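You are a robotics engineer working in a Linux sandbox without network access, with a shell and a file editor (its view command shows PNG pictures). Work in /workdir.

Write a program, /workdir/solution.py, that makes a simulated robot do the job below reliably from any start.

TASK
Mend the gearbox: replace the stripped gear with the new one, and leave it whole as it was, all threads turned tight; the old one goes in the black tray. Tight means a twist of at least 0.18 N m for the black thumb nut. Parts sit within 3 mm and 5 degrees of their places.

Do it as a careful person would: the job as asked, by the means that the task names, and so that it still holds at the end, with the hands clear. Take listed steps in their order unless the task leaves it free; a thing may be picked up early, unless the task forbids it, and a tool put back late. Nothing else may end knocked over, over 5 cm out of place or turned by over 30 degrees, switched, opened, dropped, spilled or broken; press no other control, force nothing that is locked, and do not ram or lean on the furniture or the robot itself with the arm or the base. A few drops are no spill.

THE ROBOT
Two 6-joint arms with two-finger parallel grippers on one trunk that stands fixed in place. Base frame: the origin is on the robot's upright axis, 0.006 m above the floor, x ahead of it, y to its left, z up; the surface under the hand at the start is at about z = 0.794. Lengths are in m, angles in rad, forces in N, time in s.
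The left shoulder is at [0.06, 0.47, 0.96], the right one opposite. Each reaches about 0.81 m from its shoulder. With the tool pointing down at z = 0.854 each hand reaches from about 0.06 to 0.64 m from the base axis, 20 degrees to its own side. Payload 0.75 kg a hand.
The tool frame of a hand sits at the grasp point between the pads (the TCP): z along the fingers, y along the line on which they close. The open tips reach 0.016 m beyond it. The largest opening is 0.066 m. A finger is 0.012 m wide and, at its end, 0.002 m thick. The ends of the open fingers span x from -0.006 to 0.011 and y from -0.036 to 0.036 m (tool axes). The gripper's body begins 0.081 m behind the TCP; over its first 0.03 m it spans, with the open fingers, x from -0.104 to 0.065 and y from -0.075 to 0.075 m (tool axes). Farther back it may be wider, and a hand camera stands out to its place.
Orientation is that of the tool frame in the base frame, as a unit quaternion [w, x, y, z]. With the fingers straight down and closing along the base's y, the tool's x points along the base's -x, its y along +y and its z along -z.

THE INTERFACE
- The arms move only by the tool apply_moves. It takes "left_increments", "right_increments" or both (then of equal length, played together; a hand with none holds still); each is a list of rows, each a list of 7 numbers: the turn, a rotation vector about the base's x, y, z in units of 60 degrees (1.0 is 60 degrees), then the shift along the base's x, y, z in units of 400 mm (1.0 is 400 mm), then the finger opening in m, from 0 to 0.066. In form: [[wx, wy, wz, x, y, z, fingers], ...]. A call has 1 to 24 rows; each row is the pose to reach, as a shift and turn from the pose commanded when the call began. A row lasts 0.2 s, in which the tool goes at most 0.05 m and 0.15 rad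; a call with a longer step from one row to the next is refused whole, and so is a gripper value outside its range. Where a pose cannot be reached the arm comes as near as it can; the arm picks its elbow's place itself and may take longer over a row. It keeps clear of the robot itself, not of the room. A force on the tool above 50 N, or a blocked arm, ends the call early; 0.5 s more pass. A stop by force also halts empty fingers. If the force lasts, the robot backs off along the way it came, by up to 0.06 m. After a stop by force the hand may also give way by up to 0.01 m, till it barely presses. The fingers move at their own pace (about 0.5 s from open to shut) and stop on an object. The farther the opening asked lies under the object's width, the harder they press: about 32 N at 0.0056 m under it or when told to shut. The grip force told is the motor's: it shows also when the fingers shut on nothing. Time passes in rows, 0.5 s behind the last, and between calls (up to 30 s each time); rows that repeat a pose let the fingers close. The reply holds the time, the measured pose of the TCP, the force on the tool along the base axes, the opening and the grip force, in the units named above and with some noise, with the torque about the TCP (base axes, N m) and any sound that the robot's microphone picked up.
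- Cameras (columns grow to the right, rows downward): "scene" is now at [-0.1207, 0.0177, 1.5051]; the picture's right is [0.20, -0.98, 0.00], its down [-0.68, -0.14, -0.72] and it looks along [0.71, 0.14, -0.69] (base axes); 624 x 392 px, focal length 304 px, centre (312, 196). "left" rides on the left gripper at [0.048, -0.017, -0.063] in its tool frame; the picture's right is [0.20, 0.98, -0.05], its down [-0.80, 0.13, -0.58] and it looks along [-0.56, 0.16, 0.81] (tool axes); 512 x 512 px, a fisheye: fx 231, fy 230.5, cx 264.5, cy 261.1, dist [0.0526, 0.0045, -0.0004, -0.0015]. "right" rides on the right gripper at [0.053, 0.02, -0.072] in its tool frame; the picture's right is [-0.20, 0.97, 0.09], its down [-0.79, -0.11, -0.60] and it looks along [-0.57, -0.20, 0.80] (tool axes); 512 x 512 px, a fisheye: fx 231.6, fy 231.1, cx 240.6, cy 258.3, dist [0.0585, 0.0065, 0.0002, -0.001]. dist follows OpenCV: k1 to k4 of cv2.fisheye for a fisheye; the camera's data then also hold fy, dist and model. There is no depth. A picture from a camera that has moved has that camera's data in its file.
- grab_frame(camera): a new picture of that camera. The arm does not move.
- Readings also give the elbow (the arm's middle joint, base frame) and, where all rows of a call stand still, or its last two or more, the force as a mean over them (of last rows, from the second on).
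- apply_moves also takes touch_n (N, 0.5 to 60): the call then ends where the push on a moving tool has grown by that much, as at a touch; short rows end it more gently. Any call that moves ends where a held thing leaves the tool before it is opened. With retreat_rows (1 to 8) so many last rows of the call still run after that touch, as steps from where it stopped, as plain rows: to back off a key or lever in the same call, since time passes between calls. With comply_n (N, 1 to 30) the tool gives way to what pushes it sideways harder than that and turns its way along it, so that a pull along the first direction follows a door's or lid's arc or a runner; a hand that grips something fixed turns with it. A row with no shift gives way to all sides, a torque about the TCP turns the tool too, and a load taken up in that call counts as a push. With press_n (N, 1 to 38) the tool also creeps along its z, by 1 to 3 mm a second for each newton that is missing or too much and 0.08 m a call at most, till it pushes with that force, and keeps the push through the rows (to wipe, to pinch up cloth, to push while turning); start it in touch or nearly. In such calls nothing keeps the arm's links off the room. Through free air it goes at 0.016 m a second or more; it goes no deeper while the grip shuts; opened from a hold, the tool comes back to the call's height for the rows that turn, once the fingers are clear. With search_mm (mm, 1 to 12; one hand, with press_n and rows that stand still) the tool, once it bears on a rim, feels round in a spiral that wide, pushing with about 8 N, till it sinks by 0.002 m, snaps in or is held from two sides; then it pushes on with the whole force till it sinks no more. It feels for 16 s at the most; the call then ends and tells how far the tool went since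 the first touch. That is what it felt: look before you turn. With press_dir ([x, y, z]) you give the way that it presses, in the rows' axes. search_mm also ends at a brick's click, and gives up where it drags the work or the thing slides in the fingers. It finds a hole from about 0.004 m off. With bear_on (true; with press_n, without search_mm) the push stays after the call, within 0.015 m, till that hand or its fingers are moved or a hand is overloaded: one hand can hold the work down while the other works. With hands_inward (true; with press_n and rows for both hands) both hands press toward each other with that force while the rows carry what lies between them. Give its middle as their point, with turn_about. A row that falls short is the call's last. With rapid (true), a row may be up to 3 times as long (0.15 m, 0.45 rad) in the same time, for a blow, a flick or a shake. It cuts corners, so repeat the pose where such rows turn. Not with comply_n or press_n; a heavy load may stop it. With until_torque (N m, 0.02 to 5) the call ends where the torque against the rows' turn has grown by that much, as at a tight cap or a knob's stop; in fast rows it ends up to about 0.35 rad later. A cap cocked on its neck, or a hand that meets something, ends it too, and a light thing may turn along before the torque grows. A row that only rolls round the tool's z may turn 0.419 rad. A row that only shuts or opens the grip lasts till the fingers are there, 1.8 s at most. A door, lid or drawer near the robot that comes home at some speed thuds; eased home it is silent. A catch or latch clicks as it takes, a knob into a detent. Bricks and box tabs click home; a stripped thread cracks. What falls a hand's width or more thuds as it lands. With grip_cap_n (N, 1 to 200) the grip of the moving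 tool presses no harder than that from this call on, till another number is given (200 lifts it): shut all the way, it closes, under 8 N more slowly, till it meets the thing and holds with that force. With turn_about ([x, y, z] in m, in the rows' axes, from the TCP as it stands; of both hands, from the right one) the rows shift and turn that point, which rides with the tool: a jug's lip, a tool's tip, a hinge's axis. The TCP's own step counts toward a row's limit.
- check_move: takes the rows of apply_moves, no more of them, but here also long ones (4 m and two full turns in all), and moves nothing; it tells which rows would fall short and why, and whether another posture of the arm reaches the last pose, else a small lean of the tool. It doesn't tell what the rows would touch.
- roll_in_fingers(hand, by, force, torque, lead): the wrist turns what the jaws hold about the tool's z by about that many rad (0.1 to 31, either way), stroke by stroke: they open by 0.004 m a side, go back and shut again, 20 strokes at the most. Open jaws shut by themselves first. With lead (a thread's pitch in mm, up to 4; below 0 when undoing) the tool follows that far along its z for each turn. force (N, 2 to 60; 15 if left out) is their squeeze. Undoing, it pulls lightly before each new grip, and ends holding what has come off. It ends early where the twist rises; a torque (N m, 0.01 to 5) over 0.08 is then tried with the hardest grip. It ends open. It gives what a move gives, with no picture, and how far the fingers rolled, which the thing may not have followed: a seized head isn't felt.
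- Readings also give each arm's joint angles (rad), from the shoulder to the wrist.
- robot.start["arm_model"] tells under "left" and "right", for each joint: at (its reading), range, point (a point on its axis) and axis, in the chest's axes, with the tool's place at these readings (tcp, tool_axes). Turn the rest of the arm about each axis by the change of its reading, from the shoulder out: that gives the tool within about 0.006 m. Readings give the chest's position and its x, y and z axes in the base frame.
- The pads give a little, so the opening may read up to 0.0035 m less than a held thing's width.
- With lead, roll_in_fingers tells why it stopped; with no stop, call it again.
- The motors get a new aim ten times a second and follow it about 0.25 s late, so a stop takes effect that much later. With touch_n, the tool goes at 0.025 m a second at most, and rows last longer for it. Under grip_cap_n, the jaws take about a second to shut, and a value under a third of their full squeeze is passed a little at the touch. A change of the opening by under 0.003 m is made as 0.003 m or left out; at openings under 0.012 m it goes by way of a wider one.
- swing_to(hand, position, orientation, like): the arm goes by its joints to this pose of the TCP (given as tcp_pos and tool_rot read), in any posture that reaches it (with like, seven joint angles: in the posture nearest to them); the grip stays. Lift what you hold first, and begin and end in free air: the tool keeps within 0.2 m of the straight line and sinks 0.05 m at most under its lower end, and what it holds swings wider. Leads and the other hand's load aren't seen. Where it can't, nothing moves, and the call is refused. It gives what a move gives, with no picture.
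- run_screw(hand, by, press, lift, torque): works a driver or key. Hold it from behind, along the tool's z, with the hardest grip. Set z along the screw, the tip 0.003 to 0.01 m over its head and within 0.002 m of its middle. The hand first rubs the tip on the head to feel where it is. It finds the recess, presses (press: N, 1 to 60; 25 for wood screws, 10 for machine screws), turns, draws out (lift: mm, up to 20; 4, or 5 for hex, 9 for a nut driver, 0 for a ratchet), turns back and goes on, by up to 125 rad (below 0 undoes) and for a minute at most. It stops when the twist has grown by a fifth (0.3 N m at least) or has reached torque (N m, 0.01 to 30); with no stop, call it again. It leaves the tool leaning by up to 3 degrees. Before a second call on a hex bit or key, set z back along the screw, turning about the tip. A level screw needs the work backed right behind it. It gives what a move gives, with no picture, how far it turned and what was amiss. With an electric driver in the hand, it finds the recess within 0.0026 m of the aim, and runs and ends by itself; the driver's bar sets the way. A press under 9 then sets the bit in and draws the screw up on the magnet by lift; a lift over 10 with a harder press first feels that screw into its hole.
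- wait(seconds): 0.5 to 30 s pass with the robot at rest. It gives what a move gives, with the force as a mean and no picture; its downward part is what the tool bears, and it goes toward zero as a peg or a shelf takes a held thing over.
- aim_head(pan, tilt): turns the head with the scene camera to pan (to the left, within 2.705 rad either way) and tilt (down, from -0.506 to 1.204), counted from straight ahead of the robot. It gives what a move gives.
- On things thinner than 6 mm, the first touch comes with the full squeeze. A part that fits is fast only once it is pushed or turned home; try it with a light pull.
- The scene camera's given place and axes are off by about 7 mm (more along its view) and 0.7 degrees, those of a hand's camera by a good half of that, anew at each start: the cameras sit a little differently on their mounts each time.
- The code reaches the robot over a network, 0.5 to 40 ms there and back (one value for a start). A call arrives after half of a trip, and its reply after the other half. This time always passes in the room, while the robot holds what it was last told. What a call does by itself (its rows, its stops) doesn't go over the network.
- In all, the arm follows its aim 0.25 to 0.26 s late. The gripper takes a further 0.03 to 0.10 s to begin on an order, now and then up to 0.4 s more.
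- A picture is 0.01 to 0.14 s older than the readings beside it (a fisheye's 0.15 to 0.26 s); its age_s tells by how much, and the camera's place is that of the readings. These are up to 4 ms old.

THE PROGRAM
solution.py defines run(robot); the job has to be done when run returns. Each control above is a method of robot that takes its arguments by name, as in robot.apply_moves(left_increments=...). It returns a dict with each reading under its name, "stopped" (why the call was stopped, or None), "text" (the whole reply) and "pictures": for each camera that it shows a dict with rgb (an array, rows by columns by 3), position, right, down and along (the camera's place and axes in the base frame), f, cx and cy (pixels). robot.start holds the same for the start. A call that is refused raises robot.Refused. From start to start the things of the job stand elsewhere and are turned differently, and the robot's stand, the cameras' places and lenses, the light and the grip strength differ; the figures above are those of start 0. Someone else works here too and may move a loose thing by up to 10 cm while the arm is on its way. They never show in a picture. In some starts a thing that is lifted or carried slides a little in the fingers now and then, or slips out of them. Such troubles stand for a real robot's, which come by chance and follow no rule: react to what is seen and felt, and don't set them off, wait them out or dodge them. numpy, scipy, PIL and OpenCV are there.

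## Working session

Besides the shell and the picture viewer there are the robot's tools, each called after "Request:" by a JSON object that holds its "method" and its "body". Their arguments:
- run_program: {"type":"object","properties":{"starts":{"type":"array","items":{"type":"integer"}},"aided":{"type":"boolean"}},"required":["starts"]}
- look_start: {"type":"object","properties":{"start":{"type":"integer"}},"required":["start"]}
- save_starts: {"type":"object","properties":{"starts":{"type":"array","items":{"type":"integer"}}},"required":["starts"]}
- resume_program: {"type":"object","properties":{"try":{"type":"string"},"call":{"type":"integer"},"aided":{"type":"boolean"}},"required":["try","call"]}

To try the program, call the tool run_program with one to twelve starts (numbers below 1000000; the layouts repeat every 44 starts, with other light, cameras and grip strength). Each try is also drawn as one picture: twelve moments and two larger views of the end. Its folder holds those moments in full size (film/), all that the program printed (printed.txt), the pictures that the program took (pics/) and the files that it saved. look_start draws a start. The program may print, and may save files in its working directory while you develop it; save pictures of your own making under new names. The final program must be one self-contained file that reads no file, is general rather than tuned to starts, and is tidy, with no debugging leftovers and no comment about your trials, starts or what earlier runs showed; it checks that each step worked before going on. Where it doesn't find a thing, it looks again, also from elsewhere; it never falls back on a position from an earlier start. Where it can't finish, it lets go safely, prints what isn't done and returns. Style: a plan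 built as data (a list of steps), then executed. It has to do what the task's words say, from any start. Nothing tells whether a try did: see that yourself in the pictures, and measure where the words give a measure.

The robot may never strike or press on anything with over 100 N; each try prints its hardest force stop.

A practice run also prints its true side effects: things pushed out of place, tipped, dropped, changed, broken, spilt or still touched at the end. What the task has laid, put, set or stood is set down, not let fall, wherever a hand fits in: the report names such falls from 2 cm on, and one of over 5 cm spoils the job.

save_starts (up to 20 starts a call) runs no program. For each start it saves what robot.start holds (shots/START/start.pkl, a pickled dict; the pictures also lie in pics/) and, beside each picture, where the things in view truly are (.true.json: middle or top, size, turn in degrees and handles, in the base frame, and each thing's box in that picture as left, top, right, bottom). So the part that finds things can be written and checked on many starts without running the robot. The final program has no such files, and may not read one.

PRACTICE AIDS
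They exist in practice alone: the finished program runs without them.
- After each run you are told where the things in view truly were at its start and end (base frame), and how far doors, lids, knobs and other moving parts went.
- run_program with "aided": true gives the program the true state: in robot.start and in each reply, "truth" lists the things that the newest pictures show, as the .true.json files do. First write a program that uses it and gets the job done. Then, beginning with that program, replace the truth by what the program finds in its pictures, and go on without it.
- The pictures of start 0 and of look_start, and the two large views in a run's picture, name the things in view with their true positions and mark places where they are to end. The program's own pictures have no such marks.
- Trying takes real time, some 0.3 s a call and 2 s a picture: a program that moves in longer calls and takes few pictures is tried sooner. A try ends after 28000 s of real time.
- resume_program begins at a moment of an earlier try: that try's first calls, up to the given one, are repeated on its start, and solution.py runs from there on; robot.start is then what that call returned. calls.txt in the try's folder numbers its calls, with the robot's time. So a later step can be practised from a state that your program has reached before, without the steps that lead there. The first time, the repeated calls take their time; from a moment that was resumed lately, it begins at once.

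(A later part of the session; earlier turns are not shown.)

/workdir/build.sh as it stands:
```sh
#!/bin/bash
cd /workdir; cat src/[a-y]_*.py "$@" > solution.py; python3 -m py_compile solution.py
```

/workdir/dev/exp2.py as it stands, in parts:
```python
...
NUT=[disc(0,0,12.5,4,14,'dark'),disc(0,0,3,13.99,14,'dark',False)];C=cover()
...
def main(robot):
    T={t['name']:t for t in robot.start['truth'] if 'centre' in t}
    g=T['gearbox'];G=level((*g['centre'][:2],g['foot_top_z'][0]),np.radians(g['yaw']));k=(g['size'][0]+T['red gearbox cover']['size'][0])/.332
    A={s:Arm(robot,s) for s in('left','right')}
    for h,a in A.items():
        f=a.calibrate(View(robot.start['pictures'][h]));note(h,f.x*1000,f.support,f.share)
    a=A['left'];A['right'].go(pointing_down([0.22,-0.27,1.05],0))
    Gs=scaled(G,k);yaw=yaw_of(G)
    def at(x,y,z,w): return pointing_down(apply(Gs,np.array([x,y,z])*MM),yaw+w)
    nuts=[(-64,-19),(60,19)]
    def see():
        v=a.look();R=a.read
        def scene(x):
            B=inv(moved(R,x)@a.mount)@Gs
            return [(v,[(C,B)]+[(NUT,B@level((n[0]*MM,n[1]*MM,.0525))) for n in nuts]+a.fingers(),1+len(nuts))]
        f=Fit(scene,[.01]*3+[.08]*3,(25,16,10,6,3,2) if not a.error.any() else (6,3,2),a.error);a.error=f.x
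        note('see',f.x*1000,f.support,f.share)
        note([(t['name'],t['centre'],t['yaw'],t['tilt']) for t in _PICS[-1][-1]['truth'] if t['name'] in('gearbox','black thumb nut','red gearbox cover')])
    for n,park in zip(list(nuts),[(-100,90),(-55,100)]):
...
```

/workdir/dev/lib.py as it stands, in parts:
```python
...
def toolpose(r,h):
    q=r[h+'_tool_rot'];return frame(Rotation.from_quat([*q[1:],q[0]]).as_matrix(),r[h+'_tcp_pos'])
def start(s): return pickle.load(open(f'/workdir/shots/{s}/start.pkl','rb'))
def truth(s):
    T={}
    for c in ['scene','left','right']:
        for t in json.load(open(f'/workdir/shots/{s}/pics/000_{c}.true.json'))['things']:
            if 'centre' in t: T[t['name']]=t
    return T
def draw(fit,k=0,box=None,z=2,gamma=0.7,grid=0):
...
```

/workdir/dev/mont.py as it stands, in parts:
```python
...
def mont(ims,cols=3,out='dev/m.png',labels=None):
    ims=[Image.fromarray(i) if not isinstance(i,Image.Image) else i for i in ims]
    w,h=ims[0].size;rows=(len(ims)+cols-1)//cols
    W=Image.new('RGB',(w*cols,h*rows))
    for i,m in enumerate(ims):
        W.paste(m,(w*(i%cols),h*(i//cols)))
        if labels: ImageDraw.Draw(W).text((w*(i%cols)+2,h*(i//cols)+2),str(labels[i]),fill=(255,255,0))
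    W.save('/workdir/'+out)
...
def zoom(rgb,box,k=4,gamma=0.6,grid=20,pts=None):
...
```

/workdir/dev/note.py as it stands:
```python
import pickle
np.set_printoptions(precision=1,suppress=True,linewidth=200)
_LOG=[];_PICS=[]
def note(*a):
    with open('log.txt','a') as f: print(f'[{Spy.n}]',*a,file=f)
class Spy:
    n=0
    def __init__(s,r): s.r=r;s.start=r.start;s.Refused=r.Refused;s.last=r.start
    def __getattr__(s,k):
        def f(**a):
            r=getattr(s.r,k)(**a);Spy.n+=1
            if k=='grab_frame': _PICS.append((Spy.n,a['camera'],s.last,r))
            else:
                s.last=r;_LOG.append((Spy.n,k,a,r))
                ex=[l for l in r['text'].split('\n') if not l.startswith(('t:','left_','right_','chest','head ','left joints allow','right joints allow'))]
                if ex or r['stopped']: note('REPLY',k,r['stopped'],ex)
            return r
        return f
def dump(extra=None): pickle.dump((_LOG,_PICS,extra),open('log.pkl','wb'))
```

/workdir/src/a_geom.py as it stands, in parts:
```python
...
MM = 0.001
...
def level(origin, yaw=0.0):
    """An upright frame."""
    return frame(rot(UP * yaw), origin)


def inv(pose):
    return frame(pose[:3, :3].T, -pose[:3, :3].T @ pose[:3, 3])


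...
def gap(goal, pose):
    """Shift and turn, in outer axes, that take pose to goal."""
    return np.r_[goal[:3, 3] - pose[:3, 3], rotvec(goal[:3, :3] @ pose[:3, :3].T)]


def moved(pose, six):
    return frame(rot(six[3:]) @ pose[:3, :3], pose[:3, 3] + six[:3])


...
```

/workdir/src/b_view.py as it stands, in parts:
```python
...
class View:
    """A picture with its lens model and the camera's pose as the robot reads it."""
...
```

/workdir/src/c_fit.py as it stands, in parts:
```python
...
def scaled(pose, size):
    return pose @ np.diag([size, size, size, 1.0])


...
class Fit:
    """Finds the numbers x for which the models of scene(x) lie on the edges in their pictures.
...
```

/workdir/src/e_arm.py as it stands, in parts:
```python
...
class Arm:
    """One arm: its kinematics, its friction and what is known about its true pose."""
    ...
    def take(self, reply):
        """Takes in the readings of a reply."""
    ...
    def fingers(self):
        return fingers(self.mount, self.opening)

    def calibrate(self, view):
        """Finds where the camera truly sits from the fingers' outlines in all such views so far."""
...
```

```bash
cd /workdir && cut -c1-330 runs/008_start21/log.txt | sed 's/black thumb nut/nut/g; s/red gearbox cover/cover/g'
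```

```text
[0] left [ 2.   3.7  3.3  0.   9.1 -5.9] 137 0.9856115107913669
[0] right [  3.   -6.9   2.2   0.7  12.8 -15.8] 116 0.8111888111888111
[4] see [  0.1  -1.8   1.4  -5.2 -41.1  -3.6] 282 0.94
[4] [('gearbox', [0.374, 0.091, 0.82], -106.0, 0), ('cover', [0.374, 0.091, 0.839], -106.0, 0), ('nut', [0.373, 0.156, 0.85], -175.0, 0), ('nut', [0.376, 0.03, 0.849], 24.0, 0)]
[7] see [  0.2  -2.2   0.7  -6.3 -45.9  -5.2] 283 0.9129032258064517
[7] [('gearbox', [0.374, 0.091, 0.82], -106.0, 0), ('cover', [0.374, 0.091, 0.839], -106.0, 0), ('nut', [0.373, 0.156, 0.85], -175.0, 0), ('nut', [0.376, 0.03, 0.849], 24.0, 0)]
[8] reach [ 0.1 -1.9  1.7 -9.5 -9.8  4.1] [ 2.5 13.3  9.  -3.7 -4.   4. ]
[9] reach [-0.  -1.3  1.8 -2.4  0.6 -5.3] [  2.5 -20.    3.7  -0.8   1.   -1. ]
[10] reach [-0.4  1.3  0.2  5.8 -0.4 -0.8] [  2.5 -20.   -7.1  -0.9   4.   -2. ]
[10] trim [-0.4  1.3  0.2] [  2.5 -20.   -7.1  -0.9   4.   -2. ]
[11] trim [-1.2  2.3 -0.7] [  0.  -19.6  -4.1   1.7   7.   -2. ]
[12] trim [-1.1  1.9 -0.7] [ -0.9 -19.7  -4.   -0.9  10.3  -2. ]
[13] trim [ 0.7 -0.9 -0.8] [ -1.2 -19.4  -4.5   1.7  -5.   -4. ]
[14] trim [-0.1  1.  -0.6] [ -1.  -20.1  -3.9  -3.2   3.   -4. ]
[15] trim [-0.  -0.2 -0.8] [ -0.5 -19.8  -3.7  -0.2  -1.2  -6. ]
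[17] see [  0.   -1.7   1.2  -2.4 -37.5  -7.2] 264 0.882943143812709
[17] [('gearbox', [0.374, 0.091, 0.82], -106.0, 0), ('cover', [0.374, 0.09, 0.839], -106.0, 0), ('nut', [0.373, 0.156, 0.85], -175.0, 0), ('nut', [0.376, 0.03, 0.849], 24.0, 0)]
[18] held 0.0232 15.8 [372.9 156.8 861.9]
[20] see [  0.4  -1.5   1.4  -2.1 -32.3  -6.7] 207 0.92
[20] [('gearbox', [0.374, 0.091, 0.82], -106.0, 0), ('cover', [0.374, 0.09, 0.839], -106.0, 0), ('nut', [0.373, 0.156, 0.85], -172.0, 0), ('nut', [0.376, 0.03, 0.849], 24.0, 0)]
[21] REPLY roll_in_fingers the force on the tool changed by as much as was asked; the commanded pose is now the measured one ['stopped: the force on the tool changed by as much as was asked; the commanded pose is now the measured one', 'fingers rolled: -3.491', 'strokes: 2']
[21] rolled 68.0 0.066 [374.4 154.2 858.9] [0.8 0.5 1.6 0.  1.1 3. ]
[23] see [  3.4  -1.9  -1.2  72.7 143.5 -18.9] 237 0.7269938650306749
[23] [('gearbox', [0.373, 0.091, 0.82], -105.0, 0), ('cover', [0.373, 0.091, 0.839], -105.0, 0), ('nut', [0.37, 0.156, 0.85], 30.0, 0), ('nut', [0.376, 0.03, 0.849], 25.0, 0)]
[24] REPLY roll_in_fingers None ['fingers rolled: -7.749', 'strokes: 4']
[24] rolled 158.2 0.066 [372.7 157.2 857.3] [0.8 0.4 1.6 0.  1.1 2.9]
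[26] see [  6.6  -2.7  -0.9  81.  172.  -29.8] 241 0.7554858934169278
[26] [('gearbox', [0.372, 0.091, 0.82], -104.0, 0), ('cover', [0.372, 0.092, 0.839], -104.0, 0), ('nut', [0.37, 0.156, 0.852], 110.0, 0), ('nut', [0.376, 0.03, 0.849], 26.0, 0)]
[30] see [ -2.2   1.2 -10.4   3.5  45.1 -69.4] 60 0.23255813953488372
[30] [('gearbox', [0.37, 0.095, 0.83], -103.0, 7), ('cover', [0.371, 0.093, 0.849], -103.0, 7), ('nut', [0.368, 0.155, 0.868], 109.0, 7), ('nut', [0.377, 0.031, 0.851], 27.0, 7)]
[33] see [  12.8   -0.9  -27.2 -334.8  -48.2 -183.8] 14 0.2153846153846154
[33] [('gearbox', [0.454, 0.114, 0.82], -146.0, 0), ('cover', [0.455, 0.114, 0.839], -145.0, 0), ('nut', [0.495, 0.164, 0.852], 111.0, 0), ('nut', [0.417, 0.066, 0.849], -16.0, 0)]
[34] reach [-21.5  -3.4 -23.3  54.1  68.6 -23.5] [ 2.5 20.   2.7  4.   4.   4. ]
[35] reach [-20.5  -4.6 -23.4  37.   59.8 -53.8] [ 2.5 20.   9.   4.   4.  -4. ]
[36] REPLY apply_moves stopped in row 3 (left hand): the force on the tool passed its limit at 62 N (the readings are from after the stop); the commanded pose is now the measured one ['stops so far: 1, the hardest at 62 N', 'stopped in row 3 (left hand): the force on the tool passed its limit at 62 N (the readings are from after
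[36] reach [-20.7  -4.7 -23.7  36.   59.2 -49.6] [ 2.5 20.   9.   4.   4.  -4. ]
[37] REPLY apply_moves None ['stops so far: 1, the hardest at 62 N']
[37] reach [-19.2  -6.9 -24.3  36.7  62.7 -49.2] [ 2.5 20.   9.   4.   4.  -4. ]
[38] REPLY apply_moves None ['stops so far: 1, the hardest at 62 N']
[38] reach [-17.9  -8.4 -24.7  28.6  56.  -50.1] [ 2.5 20.   9.   4.   4.  -4. ]
[39] REPLY apply_moves None ['stops so far: 1, the hardest at 62 N']
[39] reach [-17.9  -8.5 -24.7  21.8  50.8 -40.9] [ 2.5 20.   9.   4.   1.6 -4. ]
[39] trim [-17.9  -8.5 -24.7] [ 2.5 20.   9.   4.   1.6 -4. ]
[40] REPLY apply_moves stopped in row 2 (left hand): the force on the tool passed its limit at 58 N (the readings are from after the stop); the commanded pose is now the measured one ['stops so far: 2, the hardest at 62 N', 'stopped in row 2 (left hand): the force on the tool passed its limit at 58 N (the readings are from after
[40] trim [-17.8  -9.  -24.8] [10.1 17.8 15.9 73.4 32.   8. ]
[41] REPLY apply_moves None ['stops so far: 2, the hardest at 62 N']
[41] trim [-13.3 -12.  -24.7] [21.6 17.6 16.1 60.6 13.5 -2. ]
[42] REPLY apply_moves None ['stops so far: 2, the hardest at 62 N']
[42] trim [-13.3 -12.4 -24.5] [37.2 19.1 17.2 50.5 12.4 -4. ]
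[43] REPLY apply_moves None ['stops so far: 2, the hardest at 62 N']
[43] trim [ -8.4 -10.6 -25.7] [50.4 21.6 18.7 34.4 -2.2 -6. ]
[44] REPLY apply_moves None ['stops so far: 2, the hardest at 62 N']
[44] trim [ -8.4 -10.7 -26.2] [ 61.6  23.3  18.6  39.6  -2.1 -13. ]
[45] REPLY apply_moves None ['stops so far: 2, the hardest at 62 N']
[45] trim [ -1.5  -2.9 -27.1] [ 64.4  24.6  19.2   9.3  -8.1 -16. ]
[46] REPLY apply_moves None ['stops so far: 2, the hardest at 62 N']
[46] trim [ -1.5  -2.9 -27.1] [ 64.4  25.1  18.3  16.3  -1.7 -16. ]
[47] REPLY apply_moves None ['stops so far: 2, the hardest at 62 N']
[47] trim [ -1.4  -2.8 -27.2] [ 65.4  28.3  13.1  13.    2.2 -16. ]
[48] REPLY apply_moves None ['stops so far: 2, the hardest at 62 N']
[48] trim [  6.4   8.2 -27.8] [ 49.2  28.3  14.9 -10.4  -2.9 -18. ]
[49] REPLY apply_moves None ['stops so far: 2, the hardest at 62 N']
[49] trim [  8.1   7.8 -27.7] [ 40.6  28.3  13.6 -33.5  -9.2 -13. ]
[50] REPLY apply_moves None ['stops so far: 2, the hardest at 62 N']
[50] trim [  7.7   8.7 -27. ] [ 30.3  28.6  11.6 -31.6  -1.8 -11. ]
[51] REPLY apply_moves None ['stops so far: 2, the hardest at 62 N']
[52] REPLY apply_moves None ['stops so far: 2, the hardest at 62 N']
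[53] REPLY wait None ['stops so far: 2, the hardest at 62 N']
[54] see [   9.2   -1.9  -16.7 -258.4  -96.6 -195.7] 4 0.038461538461538464
[54] [('gearbox', [0.431, 0.096, 0.82], -138.0, 0), ('cover', [0.431, 0.096, 0.839], -138.0, 0), ('nut', [0.465, 0.151, 0.852], 120.0, 0), ('nut', [0.4, 0.043, 0.849], -8.0, 0)]
[55] REPLY apply_moves None ['stops so far: 2, the hardest at 62 N']
[56] REPLY apply_moves None ['left hand out of reach, approached as far as the arm can: row 2 (row 2: joint 6 at its end (1 is at the shoulder); short by 0.001 m and 0.105 rad)', 'stops so far: 2, the hardest at 62 N']
[57] REPLY apply_moves None ['left hand out of reach, approached as far as the arm can: row 1 (row 1: joint 6 at its end (1 is at the shoulder); short by 0.009 m and 0.122 rad)', 'stops so far: 2, the hardest at 62 N']
[58] REPLY apply_moves None ['left hand out of reach, approached as far as the arm can: row 1 (row 1: joint 6 at its end (1 is at the shoulder); short by 0.012 m and 0.122 rad)', 'stops so far: 2, the hardest at 62 N']
[59] REPLY wait None ['stops so far: 2, the hardest at 62 N']
[60] see [  -2.6  -21.2  -10.1  -69.7   -3.7 -152.1] 63 0.34054054054054056
[60] [('gearbox', [0.431, 0.096, 0.82], -138.0, 0), ('cover', [0.431, 0.096, 0.839], -138.0, 0), ('nut', [0.465, 0.151, 0.852], 120.0, 0), ('nut', [0.4, 0.043, 0.849], -8.0, 0)]
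[61] REPLY apply_moves None ['left hand out of reach, approached as far as the arm can: row 1 (row 1: joint 6 at its end (1 is at the shoulder); short by 0.015 m and 0.122 rad)', 'stops so far: 2, the hardest at 62 N']
[62] REPLY wait None ['stops so far: 2, the hardest at 62 N']
[63] see [  -8.6  -19.6  -14.5  -84.4   -1.8 -133.3] 86 0.4479166666666667
[63] [('gearbox', [0.431, 0.096, 0.82], -138.0, 0), ('cover', [0.431, 0.096, 0.839], -138.0, 0), ('nut', [0.465, 0.151, 0.852], 120.0, 0), ('nut', [0.4, 0.043, 0.849], -8.0, 0)]
[64] REPLY apply_moves None ['left hand out of reach, approached as far as the arm can: row 1 (row 1: joint 6 at its end (1 is at the shoulder); short by 0.008 m and 0.122 rad)', 'stops so far: 2, the hardest at 62 N']
[64] reach [ -96.6 -106.5  -57.    72.4 -198.9 2460.6] [  2.5 -20.    9.    4.   -4.    4. ]
[65] REPLY apply_moves None ['left hand out of reach, approached as far as the arm can: row 1 (row 1: joint 6 at its end (1 is at the shoulder); short by 0.008 m and 0.122 rad)', 'stops so far: 2, the hardest at 62 N']
[65] reach [ -97.1 -107.2  -56.9   72.6 -199.2 2459. ] [  2.5 -20.    9.    4.   -4.    4. ]
[66] REPLY apply_moves None ['left hand out of reach, approached as far as the arm can: row 1 (row 1: joint 6 at its end (1 is at the shoulder); short by 0.008 m and 0.122 rad)', 'stops so far: 2, the hardest at 62 N']
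[66] reach [ -98.5 -106.9  -59.8   67.9 -189.6 2457.8] [  2.5 -20.    9.    4.   -4.    4. ]
[67] REPLY apply_moves None ['left hand out of reach, approached as far as the arm can: row 1 (row 1: joint 6 at its end (1 is at the shoulder); short by 0.008 m and 0.122 rad)', 'stops so far: 2, the hardest at 62 N']
[67] reach [ -98.5 -106.9  -59.9   67.9 -189.6 2457.8] [  2.5 -20.    9.    4.   -4.    4. ]
[68] REPLY apply_moves None ['left hand out of reach, approached as far as the arm can: row 1 (row 1: joint 6 at its end (1 is at the shoulder); short by 0.008 m and 0.122 rad)', 'stops so far: 2, the hardest at 62 N']
[68] reach [ -99.5 -107.5  -61.2   66.8 -186.1 2455.6] [  2.5 -20.    9.    4.   -4.    4. ]
[69] REPLY apply_moves None ['left hand out of reach, approached as far as the arm can: row 1 (row 1: joint 6 at its end (1 is at the shoulder); short by 0.008 m and 0.122 rad)', 'stops so far: 2, the hardest at 62 N']
[69] reach [-100.2 -107.3  -69.5   61.3 -177.4 2451.5] [  2.5 -20.    9.    4.   -4.    4. ]
[69] trim [-100.2 -107.3  -69.5] [  2.5 -20.    9.    4.   -4.    4. ]
[70] REPLY apply_moves None ['stops so far: 2, the hardest at 62 N']
[70] trim [  -4.5  -16.3 -108.5] [  5.1 -19.5 -11.2   9.8   8.1   1. ]
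[71] REPLY apply_moves None ['stops so far: 2, the hardest at 62 N']
[71] trim [  -1.6   -5.1 -113.2] [  5.7 -19.5 -20.6  29.2  -6.1   3. ]
[72] REPLY apply_moves None ['stops so far: 2, the hardest at 62 N']
[72] trim [  -0.1   -2.1 -118.5] [  6.1 -19.7 -12.    7.  -11.9   3. ]
[73] REPLY apply_moves None ['stops so far: 2, the hardest at 62 N']
[73] trim [  -0.6   -0.4 -118. ] [  6.3 -20.3 -14.6   5.4   2.3   6. ]
[74] REPLY apply_moves None ['stops so far: 2, the hardest at 62 N']
[74] trim [   0.3   -0.4 -119.2] [  6.3 -19.1 -15.1   0.7  -0.5   1. ]
[75] REPLY wait None ['stops so far: 2, the hardest at 62 N']
[76] see [ -12.8  -13.4  -20.5 -154.1   -6.6 -162.3] 19 0.1532258064516129
[76] [('gearbox', [0.431, 0.096, 0.82], -138.0, 0), ('cover', [0.431, 0.096, 0.839], -138.0, 0), ('nut', [0.465, 0.151, 0.852], 120.0, 0), ('nut', [0.4, 0.043, 0.849], -8.0, 0)]
[77] REPLY apply_moves None ['stops so far: 2, the hardest at 62 N']
[77] held 0.0 12.4 [370.9  36.2 972.8]
[78] REPLY wait None ['stops so far: 2, the hardest at 62 N']
[79] see [ -12.2  -12.4  -20.2 -161.6   -6.5 -151.8] 22 0.17054263565891473
[79] [('gearbox', [0.431, 0.096, 0.82], -138.0, 0), ('cover', [0.431, 0.096, 0.839], -138.0, 0), ('nut', [0.465, 0.151, 0.852], 120.0, 0), ('nut', [0.4, 0.043, 0.849], -8.0, 0)]
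[80] REPLY roll_in_fingers the jaws are shut, and hold nothing ['stops so far: 2, the hardest at 62 N', 'fingers rolled: 0.0', 'strokes: 0', 'stopped: the jaws are shut, and hold nothing']
[80] rolled 221.3 0.0 [371.5  37.2 973.1] [0.7 0.9 0.6 0.8 1.9 3.1]
[81] REPLY wait None ['stops so far: 2, the hardest at 62 N']
[82] see [ -12.1  -12.3  -20.6 -162.3   -4.2 -154.3] 22 0.17054263565891473
[82] [('gearbox', [0.431, 0.096, 0.82], -138.0, 0), ('cover', [0.431, 0.096, 0.839], -138.0, 0), ('nut', [0.465, 0.151, 0.852], 120.0, 0), ('nut', [0.4, 0.043, 0.849], -8.0, 0)]
[83] REPLY apply_moves None ['stops so far: 2, the hardest at 62 N']
[84] REPLY apply_moves None ['left hand out of reach, approached as far as the arm can: row 1 (row 1: joint 6 at its end (1 is at the shoulder); short by 0.007 m and 0.017 rad)', 'stops so far: 2, the hardest at 62 N']
[85] REPLY wait None ['stops so far: 2, the hardest at 62 N']
[86] see [  -4.5   -6.8  -13.2 -200.5    5.  -109.7] 16 0.20512820512820512
[86] [('gearbox', [0.431, 0.096, 0.82], -138.0, 0), ('cover', [0.431, 0.096, 0.839], -138.0, 0), ('nut', [0.465, 0.151, 0.852], 120.0, 0), ('nut', [0.4, 0.043, 0.849], -8.0, 0)]
[87] REPLY apply_moves None ['stops so far: 2, the hardest at 62 N']
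[88] REPLY wait None ['stops so far: 2, the hardest at 62 N']
[89] see [ -0.9   0.3   0.  -99.8  18.3 -74.6] 5 0.09803921568627451
[89] [('gearbox', [0.431, 0.096, 0.82], -138.0, 0), ('cover', [0.432, 0.096, 0.839], -138.0, 0), ('nut', [0.465, 0.151, 0.852], 120.0, 0), ('nut', [0.4, 0.043, 0.849], -8.0, 0)]
[90] REPLY apply_moves stopped in row 5 (left hand): the force on the tool passed its limit at 66 N (the readings are from after the stop); the commanded pose is now the measured one ['stops so far: 3, the hardest at 66 N', 'stopped in row 5 (left hand): the force on the tool passed its limit at 66 N (the readings are from after
[90] reach [ -6.6  -3.6 -47.9 -11.3  48.9  -4.2] [-2.5 20.   9.   4.  -4.  -4. ]
[91] REPLY apply_moves None ['stops so far: 3, the hardest at 66 N']
[91] reach [ -5.3  -4.6 -46.9   2.4  42.2  -9.4] [-0.2 20.   9.   4.  -4.  -4. ]
[92] REPLY apply_moves stopped in row 3 (left hand): the force on the tool passed its limit at 59 N (the readings are from after the stop); the commanded pose is now the measured one ['stops so far: 4, the hardest at 66 N', 'stopped in row 3 (left hand): the force on the tool passed its limit at 59 N (the readings are from after
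[92] reach [ -6.7  -2.7 -48.4  15.9  47.6  -9.5] [ 2.5 20.   4.6  4.  -4.  -4. ]
[93] REPLY apply_moves None ['stops so far: 4, the hardest at 66 N']
[93] reach [-10.4   0.2 -47.3  38.   65.5 -15. ] [ 2.5 20.  -8.9  4.  -4.  -4. ]
[94] REPLY apply_moves None ['stops so far: 4, the hardest at 66 N']
[94] reach [-17.4   7.7 -47.7  71.6  83.7 -12.9] [ 2.5 20.   9.   4.   4.  -4. ]
[95] REPLY apply_moves stopped in row 1 (left hand): the arm was blocked (hand on something outside); the commanded pose is now the measured one ['stops so far: 5, the hardest at 66 N', 'stopped in row 1 (left hand): the arm was blocked (hand on something outside); the commanded pose is now the measured one']
[95] reach [-16.8   7.9 -48.2  68.5  78.9 -12.2] [ 2.5 20.   9.   4.   4.  -3.4]
[95] trim [-16.8   7.9 -48.2] [ 2.5 20.   9.   4.   4.  -3.4]
[96] REPLY apply_moves None ['stops so far: 5, the hardest at 66 N']
[96] trim [ -5.    1.3 -47.2] [ 3.1 22.4  2.7 11.5 29.7 -4.4]
[97] REPLY apply_moves None ['stops so far: 5, the hardest at 66 N']
[97] trim [ -1.   -0.7 -47.6] [ 2.2 22.5  3.7  8.7 -0.3 -6.4]
[98] REPLY apply_moves None ['stops so far: 5, the hardest at 66 N']
[98] trim [ -0.8  -1.9 -47.5] [ 4.9 22.9  2.6  2.7 -3.6 -4.4]
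[99] REPLY apply_moves None ['stops so far: 5, the hardest at 66 N']
[99] trim [  0.1  -0.7 -47.9] [ 6.8 23.3  3.8 -3.  -4.5 -3.4]
[100] REPLY apply_moves None ['stops so far: 5, the hardest at 66 N']
[100] trim [  0.9   0.2 -47.8] [ 4.6 22.9  4.2  2.4 -3.3 -6.4]
[101] REPLY apply_moves None ['stops so far: 5, the hardest at 66 N']
[101] trim [  0.2   1.3 -47.6] [ 2.4 23.5  2.5  1.   5.1 -6.4]
[102] REPLY apply_moves None ['stops so far: 5, the hardest at 66 N']
[102] trim [  2.    0.4 -47.8] [ 2.1 22.7  4.4 -7.5 -8.3 -6.4]
[103] REPLY apply_moves None ['stops so far: 5, the hardest at 66 N']
[103] trim [ -1.    0.9 -47.6] [ 2.5 23.1  3.  -1.   8.1 -3.4]
[104] REPLY apply_moves None ['stops so far: 5, the hardest at 66 N']
[104] trim [  0.4  -0.  -47.8] [ 2.7 23.7  2.5 -2.9 -1.3 -3.4]
[105] REPLY apply_moves None ['stops so far: 5, the hardest at 66 N']
[106] REPLY wait None ['stops so far: 5, the hardest at 66 N']
[107] see [-4.5 -0.6  7.7 -5.7 40.1  8.9] 7 0.08235294117647059
[107] [('gearbox', [0.431, 0.096, 0.82], -138.0, 0), ('cover', [0.431, 0.096, 0.839], -138.0, 0), ('nut', [0.465, 0.151, 0.852], 120.0, 0), ('nut', [0.401, 0.043, 0.849], -8.0, 0)]
[108] REPLY apply_moves None ['stops so far: 5, the hardest at 66 N']
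[109] REPLY apply_moves None ['left hand out of reach, approached as far as the arm can: row 3 (row 3: joint 6 at its end (1 is at the shoulder); short by 0.001 m and 0.087 rad)', 'stops so far: 5, the hardest at 66 N']
[110] REPLY apply_moves None ['left hand out of reach, approached as far as the arm can: row 1 (row 1: joint 6 at its end (1 is at the shoulder); short by 0.001 m and 0.122 rad)', 'stops so far: 5, the hardest at 66 N']
[111] REPLY apply_moves None ['stops so far: 5, the hardest at 66 N']
[112] REPLY wait None ['stops so far: 5, the hardest at 66 N']
[113] see [-6.5 -2.5  2.9 -5.3 24.5 -1. ] 7 0.033816425120772944
[113] [('gearbox', [0.431, 0.096, 0.82], -138.0, 0), ('cover', [0.431, 0.096, 0.839], -138.0, 0), ('nut', [0.465, 0.151, 0.852], 120.0, 0), ('nut', [0.401, 0.043, 0.849], -8.0, 0)]
[114] REPLY apply_moves None ['stops so far: 5, the hardest at 66 N']
[115] REPLY wait None ['stops so far: 5, the hardest at 66 N']
[116] see [-5.7 -2.8 11.4 62.4 -1.3 30.3] 11 0.04954954954954955
[116] [('gearbox', [0.431, 0.096, 0.82], -138.0, 0), ('cover', [0.431, 0.096, 0.839], -138.0, 0), ('nut', [0.465, 0.151, 0.852], 120.0, 0), ('nut', [0.401, 0.043, 0.849], -8.0, 0)]
[117] REPLY apply_moves None ['stops so far: 5, the hardest at 66 N']
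[118] REPLY wait None ['stops so far: 5, the hardest at 66 N']
[119] see [-5.9  1.1 10.6  9.   4.7 -1.6] 8 0.031746031746031744
[119] [('gearbox', [0.431, 0.096, 0.82], -138.0, 0), ('cover', [0.431, 0.096, 0.839], -138.0, 0), ('nut', [0.465, 0.151, 0.852], 120.0, 0), ('nut', [0.401, 0.043, 0.849], -8.0, 0)]
[120] REPLY apply_moves None ['stops so far: 5, the hardest at 66 N']
[120] reach [-1.6 -0.5 -2.5 -2.8 11.9 -2.7] [ 1.2 20.  -9.   4.   2.5 -4. ]
[121] REPLY apply_moves None ['stops so far: 5, the hardest at 66 N']
[121] reach [-1.9 -0.1 -2.6 -2.7  3.9 -4. ] [-1.3 20.  -0.2  4.  -4.  -4. ]
[122] REPLY apply_moves None ['stops so far: 5, the hardest at 66 N']
[122] reach [-2.1 -0.1 -2.5  0.4  5.9 -4.8] [ 2.5 20.   9.   4.  -4.  -4. ]
[123] REPLY apply_moves None ['stops so far: 5, the hardest at 66 N']
[123] reach [-2.1 -0.1 -2.4  2.2  7.3 -4.7] [ 2.5 20.   9.   4.  -3.6 -4. ]
[124] REPLY apply_moves None ['stops so far: 5, the hardest at 66 N']
[124] reach [-2.1 -0.1 -2.5  4.   5.4 -6.1] [ 2.5 20.   9.   4.  -2.5 -4. ]
[125] REPLY apply_moves None ['stops so far: 5, the hardest at 66 N']
[125] reach [-2.  -0.2 -2.5  3.9  5.3 -6. ] [ 2.5 20.   9.   4.  -1.5 -4. ]
[125] trim [-2.  -0.2 -2.5] [ 2.5 20.   9.   4.  -1.5 -4. ]
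[126] REPLY apply_moves None ['stops so far: 5, the hardest at 66 N']
[126] trim [-1.8 -0.4 -2.4] [ 1.4 21.7  5.6 12.1  8.7 -2. ]
[127] REPLY apply_moves None ['stops so far: 5, the hardest at 66 N']
[127] trim [-1.8 -0.4 -2.6] [ 3.4 22.3  5.2  3.4  4.4  3. ]
[128] REPLY apply_moves None ['stops so far: 5, the hardest at 66 N']
[128] trim [-1.8 -0.4 -2.6] [ 5.  22.8  4.3  4.8  5.2  3. ]
[129] REPLY apply_moves None ['stops so far: 5, the hardest at 66 N']
[129] trim [-1.1 -0.6 -2.9] [ 5.2 23.   5.2  6.1 -0.3  5. ]
[130] REPLY apply_moves None ['stops so far: 5, the hardest at 66 N']
[130] trim [-1.3 -0.5 -3. ] [ 8.8 22.9  5.6 -2.4  0.  14. ]
[131] REPLY apply_moves None ['stops so far: 5, the hardest at 66 N']
[131] trim [-1.1 -0.4 -3.1] [ 8.4 21.8  7.8  7.1 -1.2 10. ]
[132] REPLY apply_moves None ['stops so far: 5, the hardest at 66 N']
[132] trim [-1.1 -0.5 -3.2] [10.3 22.1  7.6  1.4 -1.5 17. ]
[133] REPLY apply_moves None ['stops so far: 5, the hardest at 66 N']
[133] trim [-1.1 -0.4 -3.3] [11.  22.2  7.8  3.9 -1.4 17. ]
[134] REPLY apply_moves None ['stops so far: 5, the hardest at 66 N']
[134] trim [-1.1 -0.4 -3.3] [11.7 22.2  7.7  4.3 -1.4 17. ]
[135] REPLY apply_moves None ['stops so far: 5, the hardest at 66 N']
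[135] trim [-1.  -0.2 -3.3] [11.3 22.1  7.9  5.9 -1.2 12. ]
[136] REPLY apply_moves None ['stops so far: 5, the hardest at 66 N']
[136] trim [-1.2  0.2 -3.6] [14.2 24.1  5.1 -3.8  7.7  9. ]
[137] REPLY apply_moves None ['stops so far: 5, the hardest at 66 N']
[138] REPLY wait None ['stops so far: 5, the hardest at 66 N']
[139] see [  -6.8    0.8    3.3 -104.2    6.   -58.9] 11 0.034055727554179564
[139] [('gearbox', [0.431, 0.096, 0.82], -138.0, 0), ('cover', [0.431, 0.095, 0.839], -138.0, 0), ('nut', [0.465, 0.151, 0.852], 120.0, 0), ('nut', [0.4, 0.043, 0.849], -8.0, 0)]
[140] REPLY apply_moves None ['stops so far: 5, the hardest at 66 N']
[140] reach [  1.2   3.  -13.1  23.8  -3.9   0.6] [ 2.5 20.  -5.3 -4.  -4.   4. ]
[141] REPLY apply_moves None ['stops so far: 5, the hardest at 66 N']
[141] reach [  1.    3.1 -12.6  13.7   8.1  -2.7] [-2.4 20.   9.  -4.  -4.  -1.1]
[142] REPLY apply_moves None ['stops so far: 5, the hardest at 66 N']
[142] reach [  0.5   3.3 -12.3  13.4  13.6  -3.9] [-2.5 20.   9.  -1.2 -4.  -4. ]
[143] REPLY apply_moves stopped in row 2 (left hand): the force on the tool passed its limit at 50 N (the readings are from after the stop); the commanded pose is now the measured one ['stops so far: 6, the hardest at 66 N', 'stopped in row 2 (left hand): the force on the tool passed its limit at 50 N (the readings are from afte
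[143] reach [  0.6   3.8 -12.6  15.4  14.6  -6.3] [-2.5 20.   9.   4.  -4.  -4. ]
[144] REPLY apply_moves None ['stops so far: 6, the hardest at 66 N']
[144] reach [ -0.    3.9 -12.6  19.2  15.4  -7.1] [-2.5 20.   9.   4.  -4.  -4. ]
[145] REPLY apply_moves None ['stops so far: 6, the hardest at 66 N']
[145] reach [ -0.3   3.7 -12.6  19.8  14.7  -1.5] [-2.5 20.   9.   4.  -4.  -4. ]
[145] trim [ -0.3   3.7 -12.6] [-2.5 20.   9.   4.  -4.  -4. ]
[146] REPLY apply_moves None ['stops so far: 6, the hardest at 66 N']
[146] trim [  0.2   2.8 -12.2] [-8.5 19.7  7.   5.8 13.1 12. ]
[147] REPLY apply_moves None ['stops so far: 6, the hardest at 66 N']
[147] trim [ -0.2   1.7 -12.1] [-10.4  18.5   8.1   0.2   6.3  17. ]
[148] REPLY apply_moves None ['stops so far: 6, the hardest at 66 N']
[148] trim [ -0.3   1.7 -12.1] [-10.2  18.4   8.3  -4.6   7.8  17. ]
[149] REPLY apply_moves None ['stops so far: 6, the hardest at 66 N']
[149] trim [ -0.    1.1 -12.1] [-10.2  17.4   9.9  -3.8   2.7  23. ]
[150] REPLY apply_moves None ['stops so far: 6, the hardest at 66 N']
[150] trim [  0.1   0.9 -12.2] [-10.8  17.3  10.1  -1.8   3.1  24. ]
[151] REPLY apply_moves None ['stops so far: 6, the hardest at 66 N']
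[151] trim [  0.1   0.8 -12.1] [-12.6  16.9  10.2   1.7   2.9  24. ]
[152] REPLY apply_moves None ['stops so far: 6, the hardest at 66 N']
[152] trim [  0.3   0.7 -12.2] [-12.9  14.8  14.2  -3.1  -2.8  24. ]
[153] REPLY apply_moves None ['stops so far: 6, the hardest at 66 N']
[153] trim [  0.2   0.6 -12.2] [-13.3  14.5  14.5  -1.7   1.6  24. ]
[154] REPLY apply_moves None ['stops so far: 6, the hardest at 66 N']
[154] trim [  0.2   0.6 -12.2] [-14.2  14.4  14.4  -0.4   2.   26. ]
[155] REPLY apply_moves None ['stops so far: 6, the hardest at 66 N']
[155] trim [  0.6   0.3 -12.4] [-14.5  14.9  14.2  -2.9  -0.3  26. ]
[156] REPLY apply_moves None ['stops so far: 6, the hardest at 66 N']
[156] trim [  0.4  -0.2 -12.4] [-14.7  14.6  14.5  -0.7  -2.   35. ]
[157] REPLY wait None ['stops so far: 6, the hardest at 66 N']
[158] see [ -4.8   1.6   4.3 -63.8  46.7  -3.3] 15 0.04807692307692308
[158] [('gearbox', [0.431, 0.096, 0.82], -138.0, 0), ('cover', [0.431, 0.096, 0.839], -138.0, 0), ('nut', [0.465, 0.151, 0.852], 120.0, 0), ('nut', [0.4, 0.043, 0.849], -8.0, 0)]
[159] REPLY apply_moves None ['stops so far: 6, the hardest at 66 N']
[159] held 0.0
[160] REPLY wait None ['stops so far: 6, the hardest at 66 N']
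[161] see [-4.6 -0.3 12.1 17.8 15.6 25.2] 10 0.07194244604316546
[161] [('gearbox', [0.424, 0.104, 0.829], -138.0, 17), ('cover', [0.42, 0.108, 0.847], -138.0, 17), ('nut', [0.452, 0.165, 0.854], 119.0, 17), ('nut', [0.387, 0.058, 0.862], -7.0, 17)]
[162] REPLY apply_moves None ['stops so far: 6, the hardest at 66 N']
[163] REPLY wait None ['stops so far: 6, the hardest at 66 N']
[165] REPLY apply_moves None ['stops so far: 6, the hardest at 66 N']
[166] REPLY wait None ['stops so far: 6, the hardest at 66 N']
[168] REPLY apply_moves None ['stops so far: 6, the hardest at 66 N']
[169] REPLY wait None ['stops so far: 6, the hardest at 66 N']
[171] REPLY apply_moves None ['stops so far: 6, the hardest at 66 N']
[172] REPLY apply_moves None ['stops so far: 6, the hardest at 66 N']
[173] REPLY apply_moves None ['stops so far: 6, the hardest at 66 N']
[174] REPLY apply_moves None ['stops so far: 6, the hardest at 66 N']
[175] REPLY wait None ['stops so far: 6, the hardest at 66 N']
[177] REPLY apply_moves stopped in row 2 (left hand): the force on the tool passed its limit at 64 N (the readings are from after the stop); the commanded pose is now the measured one ['stops so far: 7, the hardest at 66 N', 'stopped in row 2 (left hand): the force on the tool passed its limit at 64 N (the readings are from afte
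[178] REPLY wait None ['stops so far: 7, the hardest at 66 N']
[180] REPLY apply_moves None ['stops so far: 7, the hardest at 66 N']
[181] REPLY wait None ['stops so far: 7, the hardest at 66 N']
[183] REPLY apply_moves stopped in row 5 (left hand): the force on the tool passed its limit at 50 N (the readings are from after the stop); the commanded pose is now the measured one ['stops so far: 8, the hardest at 66 N', 'stopped in row 5 (left hand): the force on the tool passed its limit at 50 N (the readings are from afte
[184] REPLY wait None ['stops so far: 8, the hardest at 66 N']
[186] REPLY apply_moves None ['stops so far: 8, the hardest at 66 N']
[187] REPLY wait None ['stops so far: 8, the hardest at 66 N']
[189] REPLY apply_moves None ['stops so far: 8, the hardest at 66 N']
[190] REPLY wait None ['stops so far: 8, the hardest at 66 N']
[192] REPLY apply_moves None ['stops so far: 8, the hardest at 66 N']
[193] REPLY wait None ['stops so far: 8, the hardest at 66 N']
[195] REPLY apply_moves None ['stops so far: 8, the hardest at 66 N']
[196] REPLY wait None ['stops so far: 8, the hardest at 66 N']
[198] REPLY apply_moves None ['stops so far: 8, the hardest at 66 N']
[199] REPLY wait None ['stops so far: 8, the hardest at 66 N']
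[201] REPLY apply_moves None ['stops so far: 8, the hardest at 66 N']
[202] REPLY wait None ['stops so far: 8, the hardest at 66 N']
[204] REPLY apply_moves None ['stops so far: 8, the hardest at 66 N']
[205] REPLY wait None ['stops so far: 8, the hardest at 66 N']
[207] REPLY apply_moves None ['stops so far: 8, the hardest at 66 N']
[208] REPLY wait None ['stops so far: 8, the hardest at 66 N']
[210] REPLY apply_moves None ['stops so far: 8, the hardest at 66 N']
[211] REPLY wait None ['stops so far: 8, the hardest at 66 N']
```

```bash
cd /workdir && sed -i "s/'right joints allow'))/'right joints allow','stops so far','stopped in row'))/" dev/note.py
python3 -c "
import sys;sys.path.insert(0,'dev')
from lib import *
L,P,st=pickle.load(open('runs/008_start21/log.pkl','rb'))
for n,k,a,r in L:
    if 16<n<28: print(n,k,r['left_tcp_pos'],r['left_tool_rot'],r['left_joint angles'],r['left_contact_force'],r['left_moment'])
P={p[0]:p for p in P}
mont([zoom(P[i][3]['pictures']['left']['rgb'],(56,56,456,456),1.25,.7,0) for i in (17,20,23)],3)
"
```

```text
18 apply_moves [0.3729, 0.1585, 0.8607] [-0.022, 0.699, 0.715, -0.012] [0.773, 0.459, 0.0, 1.607, 0.024, 1.121, -0.787] [2.8, -2.1, 0.9] [0.02, -0.05, 0.02]
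19 wait [0.3729, 0.1585, 0.8607] [-0.022, 0.699, 0.715, -0.012] [0.773, 0.459, 0.0, 1.607, 0.024, 1.121, -0.787] [3.8, -1.9, 0.2] [0.04, -0.13, 0.06]
21 roll_in_fingers [0.374, 0.1557, 0.8575] [0.01, 0.912, -0.41, -0.02] [0.771, 0.463, 0.0, 1.611, 0.038, 1.098, 3.049] [0.2, 1.0, 6.2] [-0.33, 0.14, -0.07]
22 wait [0.374, 0.1557, 0.8575] [0.01, 0.912, -0.41, -0.02] [0.771, 0.463, 0.0, 1.611, 0.038, 1.098, 3.049] [0.0, 0.1, 6.7] [-0.28, 0.16, -0.08]
24 roll_in_fingers [0.3693, 0.1591, 0.8585] [0.013, 0.879, -0.475, -0.022] [0.771, 0.449, 0.0, 1.634, 0.042, 1.094, 2.899] [1.5, -1.5, 0.4] [0.08, 0.12, 0.01]
25 wait [0.3693, 0.1591, 0.8585] [0.013, 0.879, -0.475, -0.022] [0.771, 0.449, 0.0, 1.634, 0.042, 1.094, 2.899] [3.0, -1.4, 0.1] [0.06, 0.12, 0.0]
27 apply_moves [0.3693, 0.159, 0.8585] [0.013, 0.879, -0.475, -0.022] [0.771, 0.449, 0.0, 1.634, 0.042, 1.094, 2.901] [1.1, -2.0, 0.0] [0.05, 0.12, -0.01]
```

View /workdir/dev/m.png

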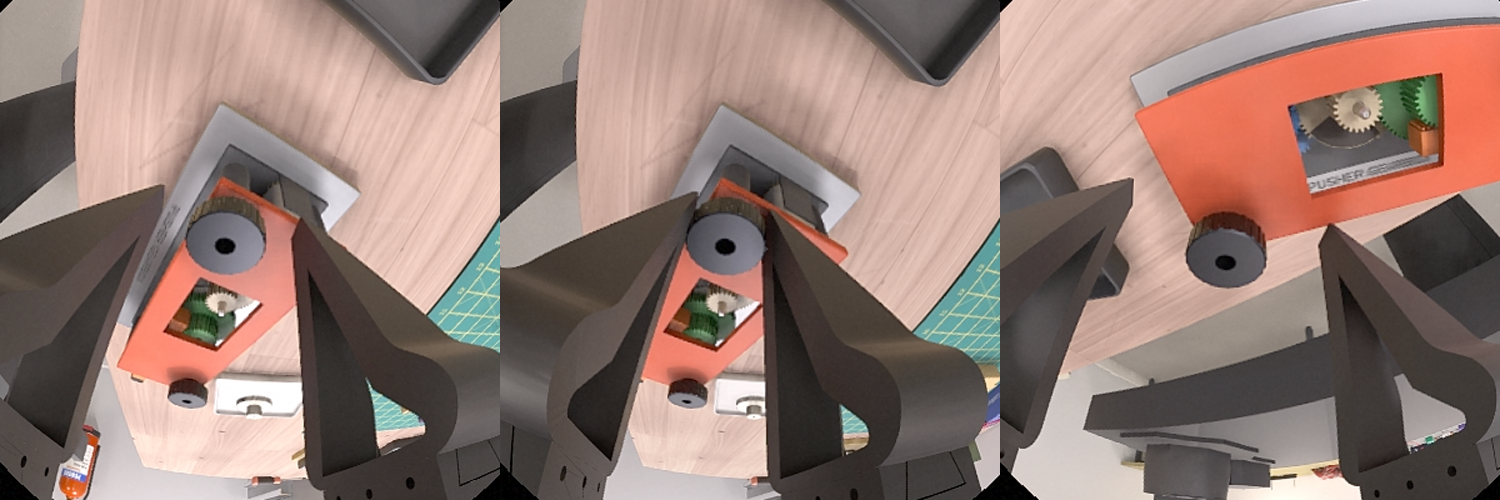

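```bash
cd /workdir && cat > /tmp/b.py <<'E'
import sys;sys.path.insert(0,'dev')
from lib import *
exec(open('dev/exp2.py').read())
L,P,st=pickle.load(open('runs/008_start21/log.pkl','rb'))
class R:start=st
a=Arm(R,'left');a.calibrate(View(st['pictures']['left']))
T=truth(21);g=T['gearbox'];G=level((*g['centre'][:2],g['foot_top_z'][0]),np.radians(g['yaw']));k=(g['size'][0]+T['red gearbox cover']['size'][0])/.332
P={p[0]:p for p in P};ims=[]
for n in(17,23,26):
    a.take(P[n][2]);v=View(P[n][3]['pictures']['left']);Rd=a.read
    print(gap(v.pose,Rd@a.given_mount)*1000,gap(toolpose(P[n][2],'left'),Rd)*1000)
    def scene(x):
        B=inv(moved(Rd,x)@a.mount)@scaled(G,k)
        return [(v,[(C,B)]+[(NUT,B@level((n[0]*MM,n[1]*MM,.0535))) for n in [(-64,-19),(60,19)]]+a.fingers(),3)]
    f=Fit(scene,[.01]*3+[.08]*3,(25,25,16,10,6,3,2));print(f.x*1000,f.share)
    ims.append(draw(f,0,(100,30,500,430),1.25))
mont(ims,3)
E
python3 /tmp/b.py
```

```text
[-0.   -0.11  0.13  0.11 -1.58 -0.64] [ 0.   -0.    0.    0.6  -1.28 -2.39]
[  0.11  -1.5    1.99  -0.38 -26.76  -7.09] 0.8528428093645485
[-0.36 -0.09  0.24  0.6   0.55  1.87] [ 0.   -0.    0.    1.02 -0.72 -0.42]
[  2.96  -1.64   0.28  53.91  75.18 -18.66] 0.6708074534161491
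[ 0.17 -0.04  0.22  0.33  0.86  2.97] [ 0.   -0.   -0.    0.57  0.25  1.87]
[  4.61  -2.09   0.88  45.95  33.29 -31.73] 0.6561514195583596
```

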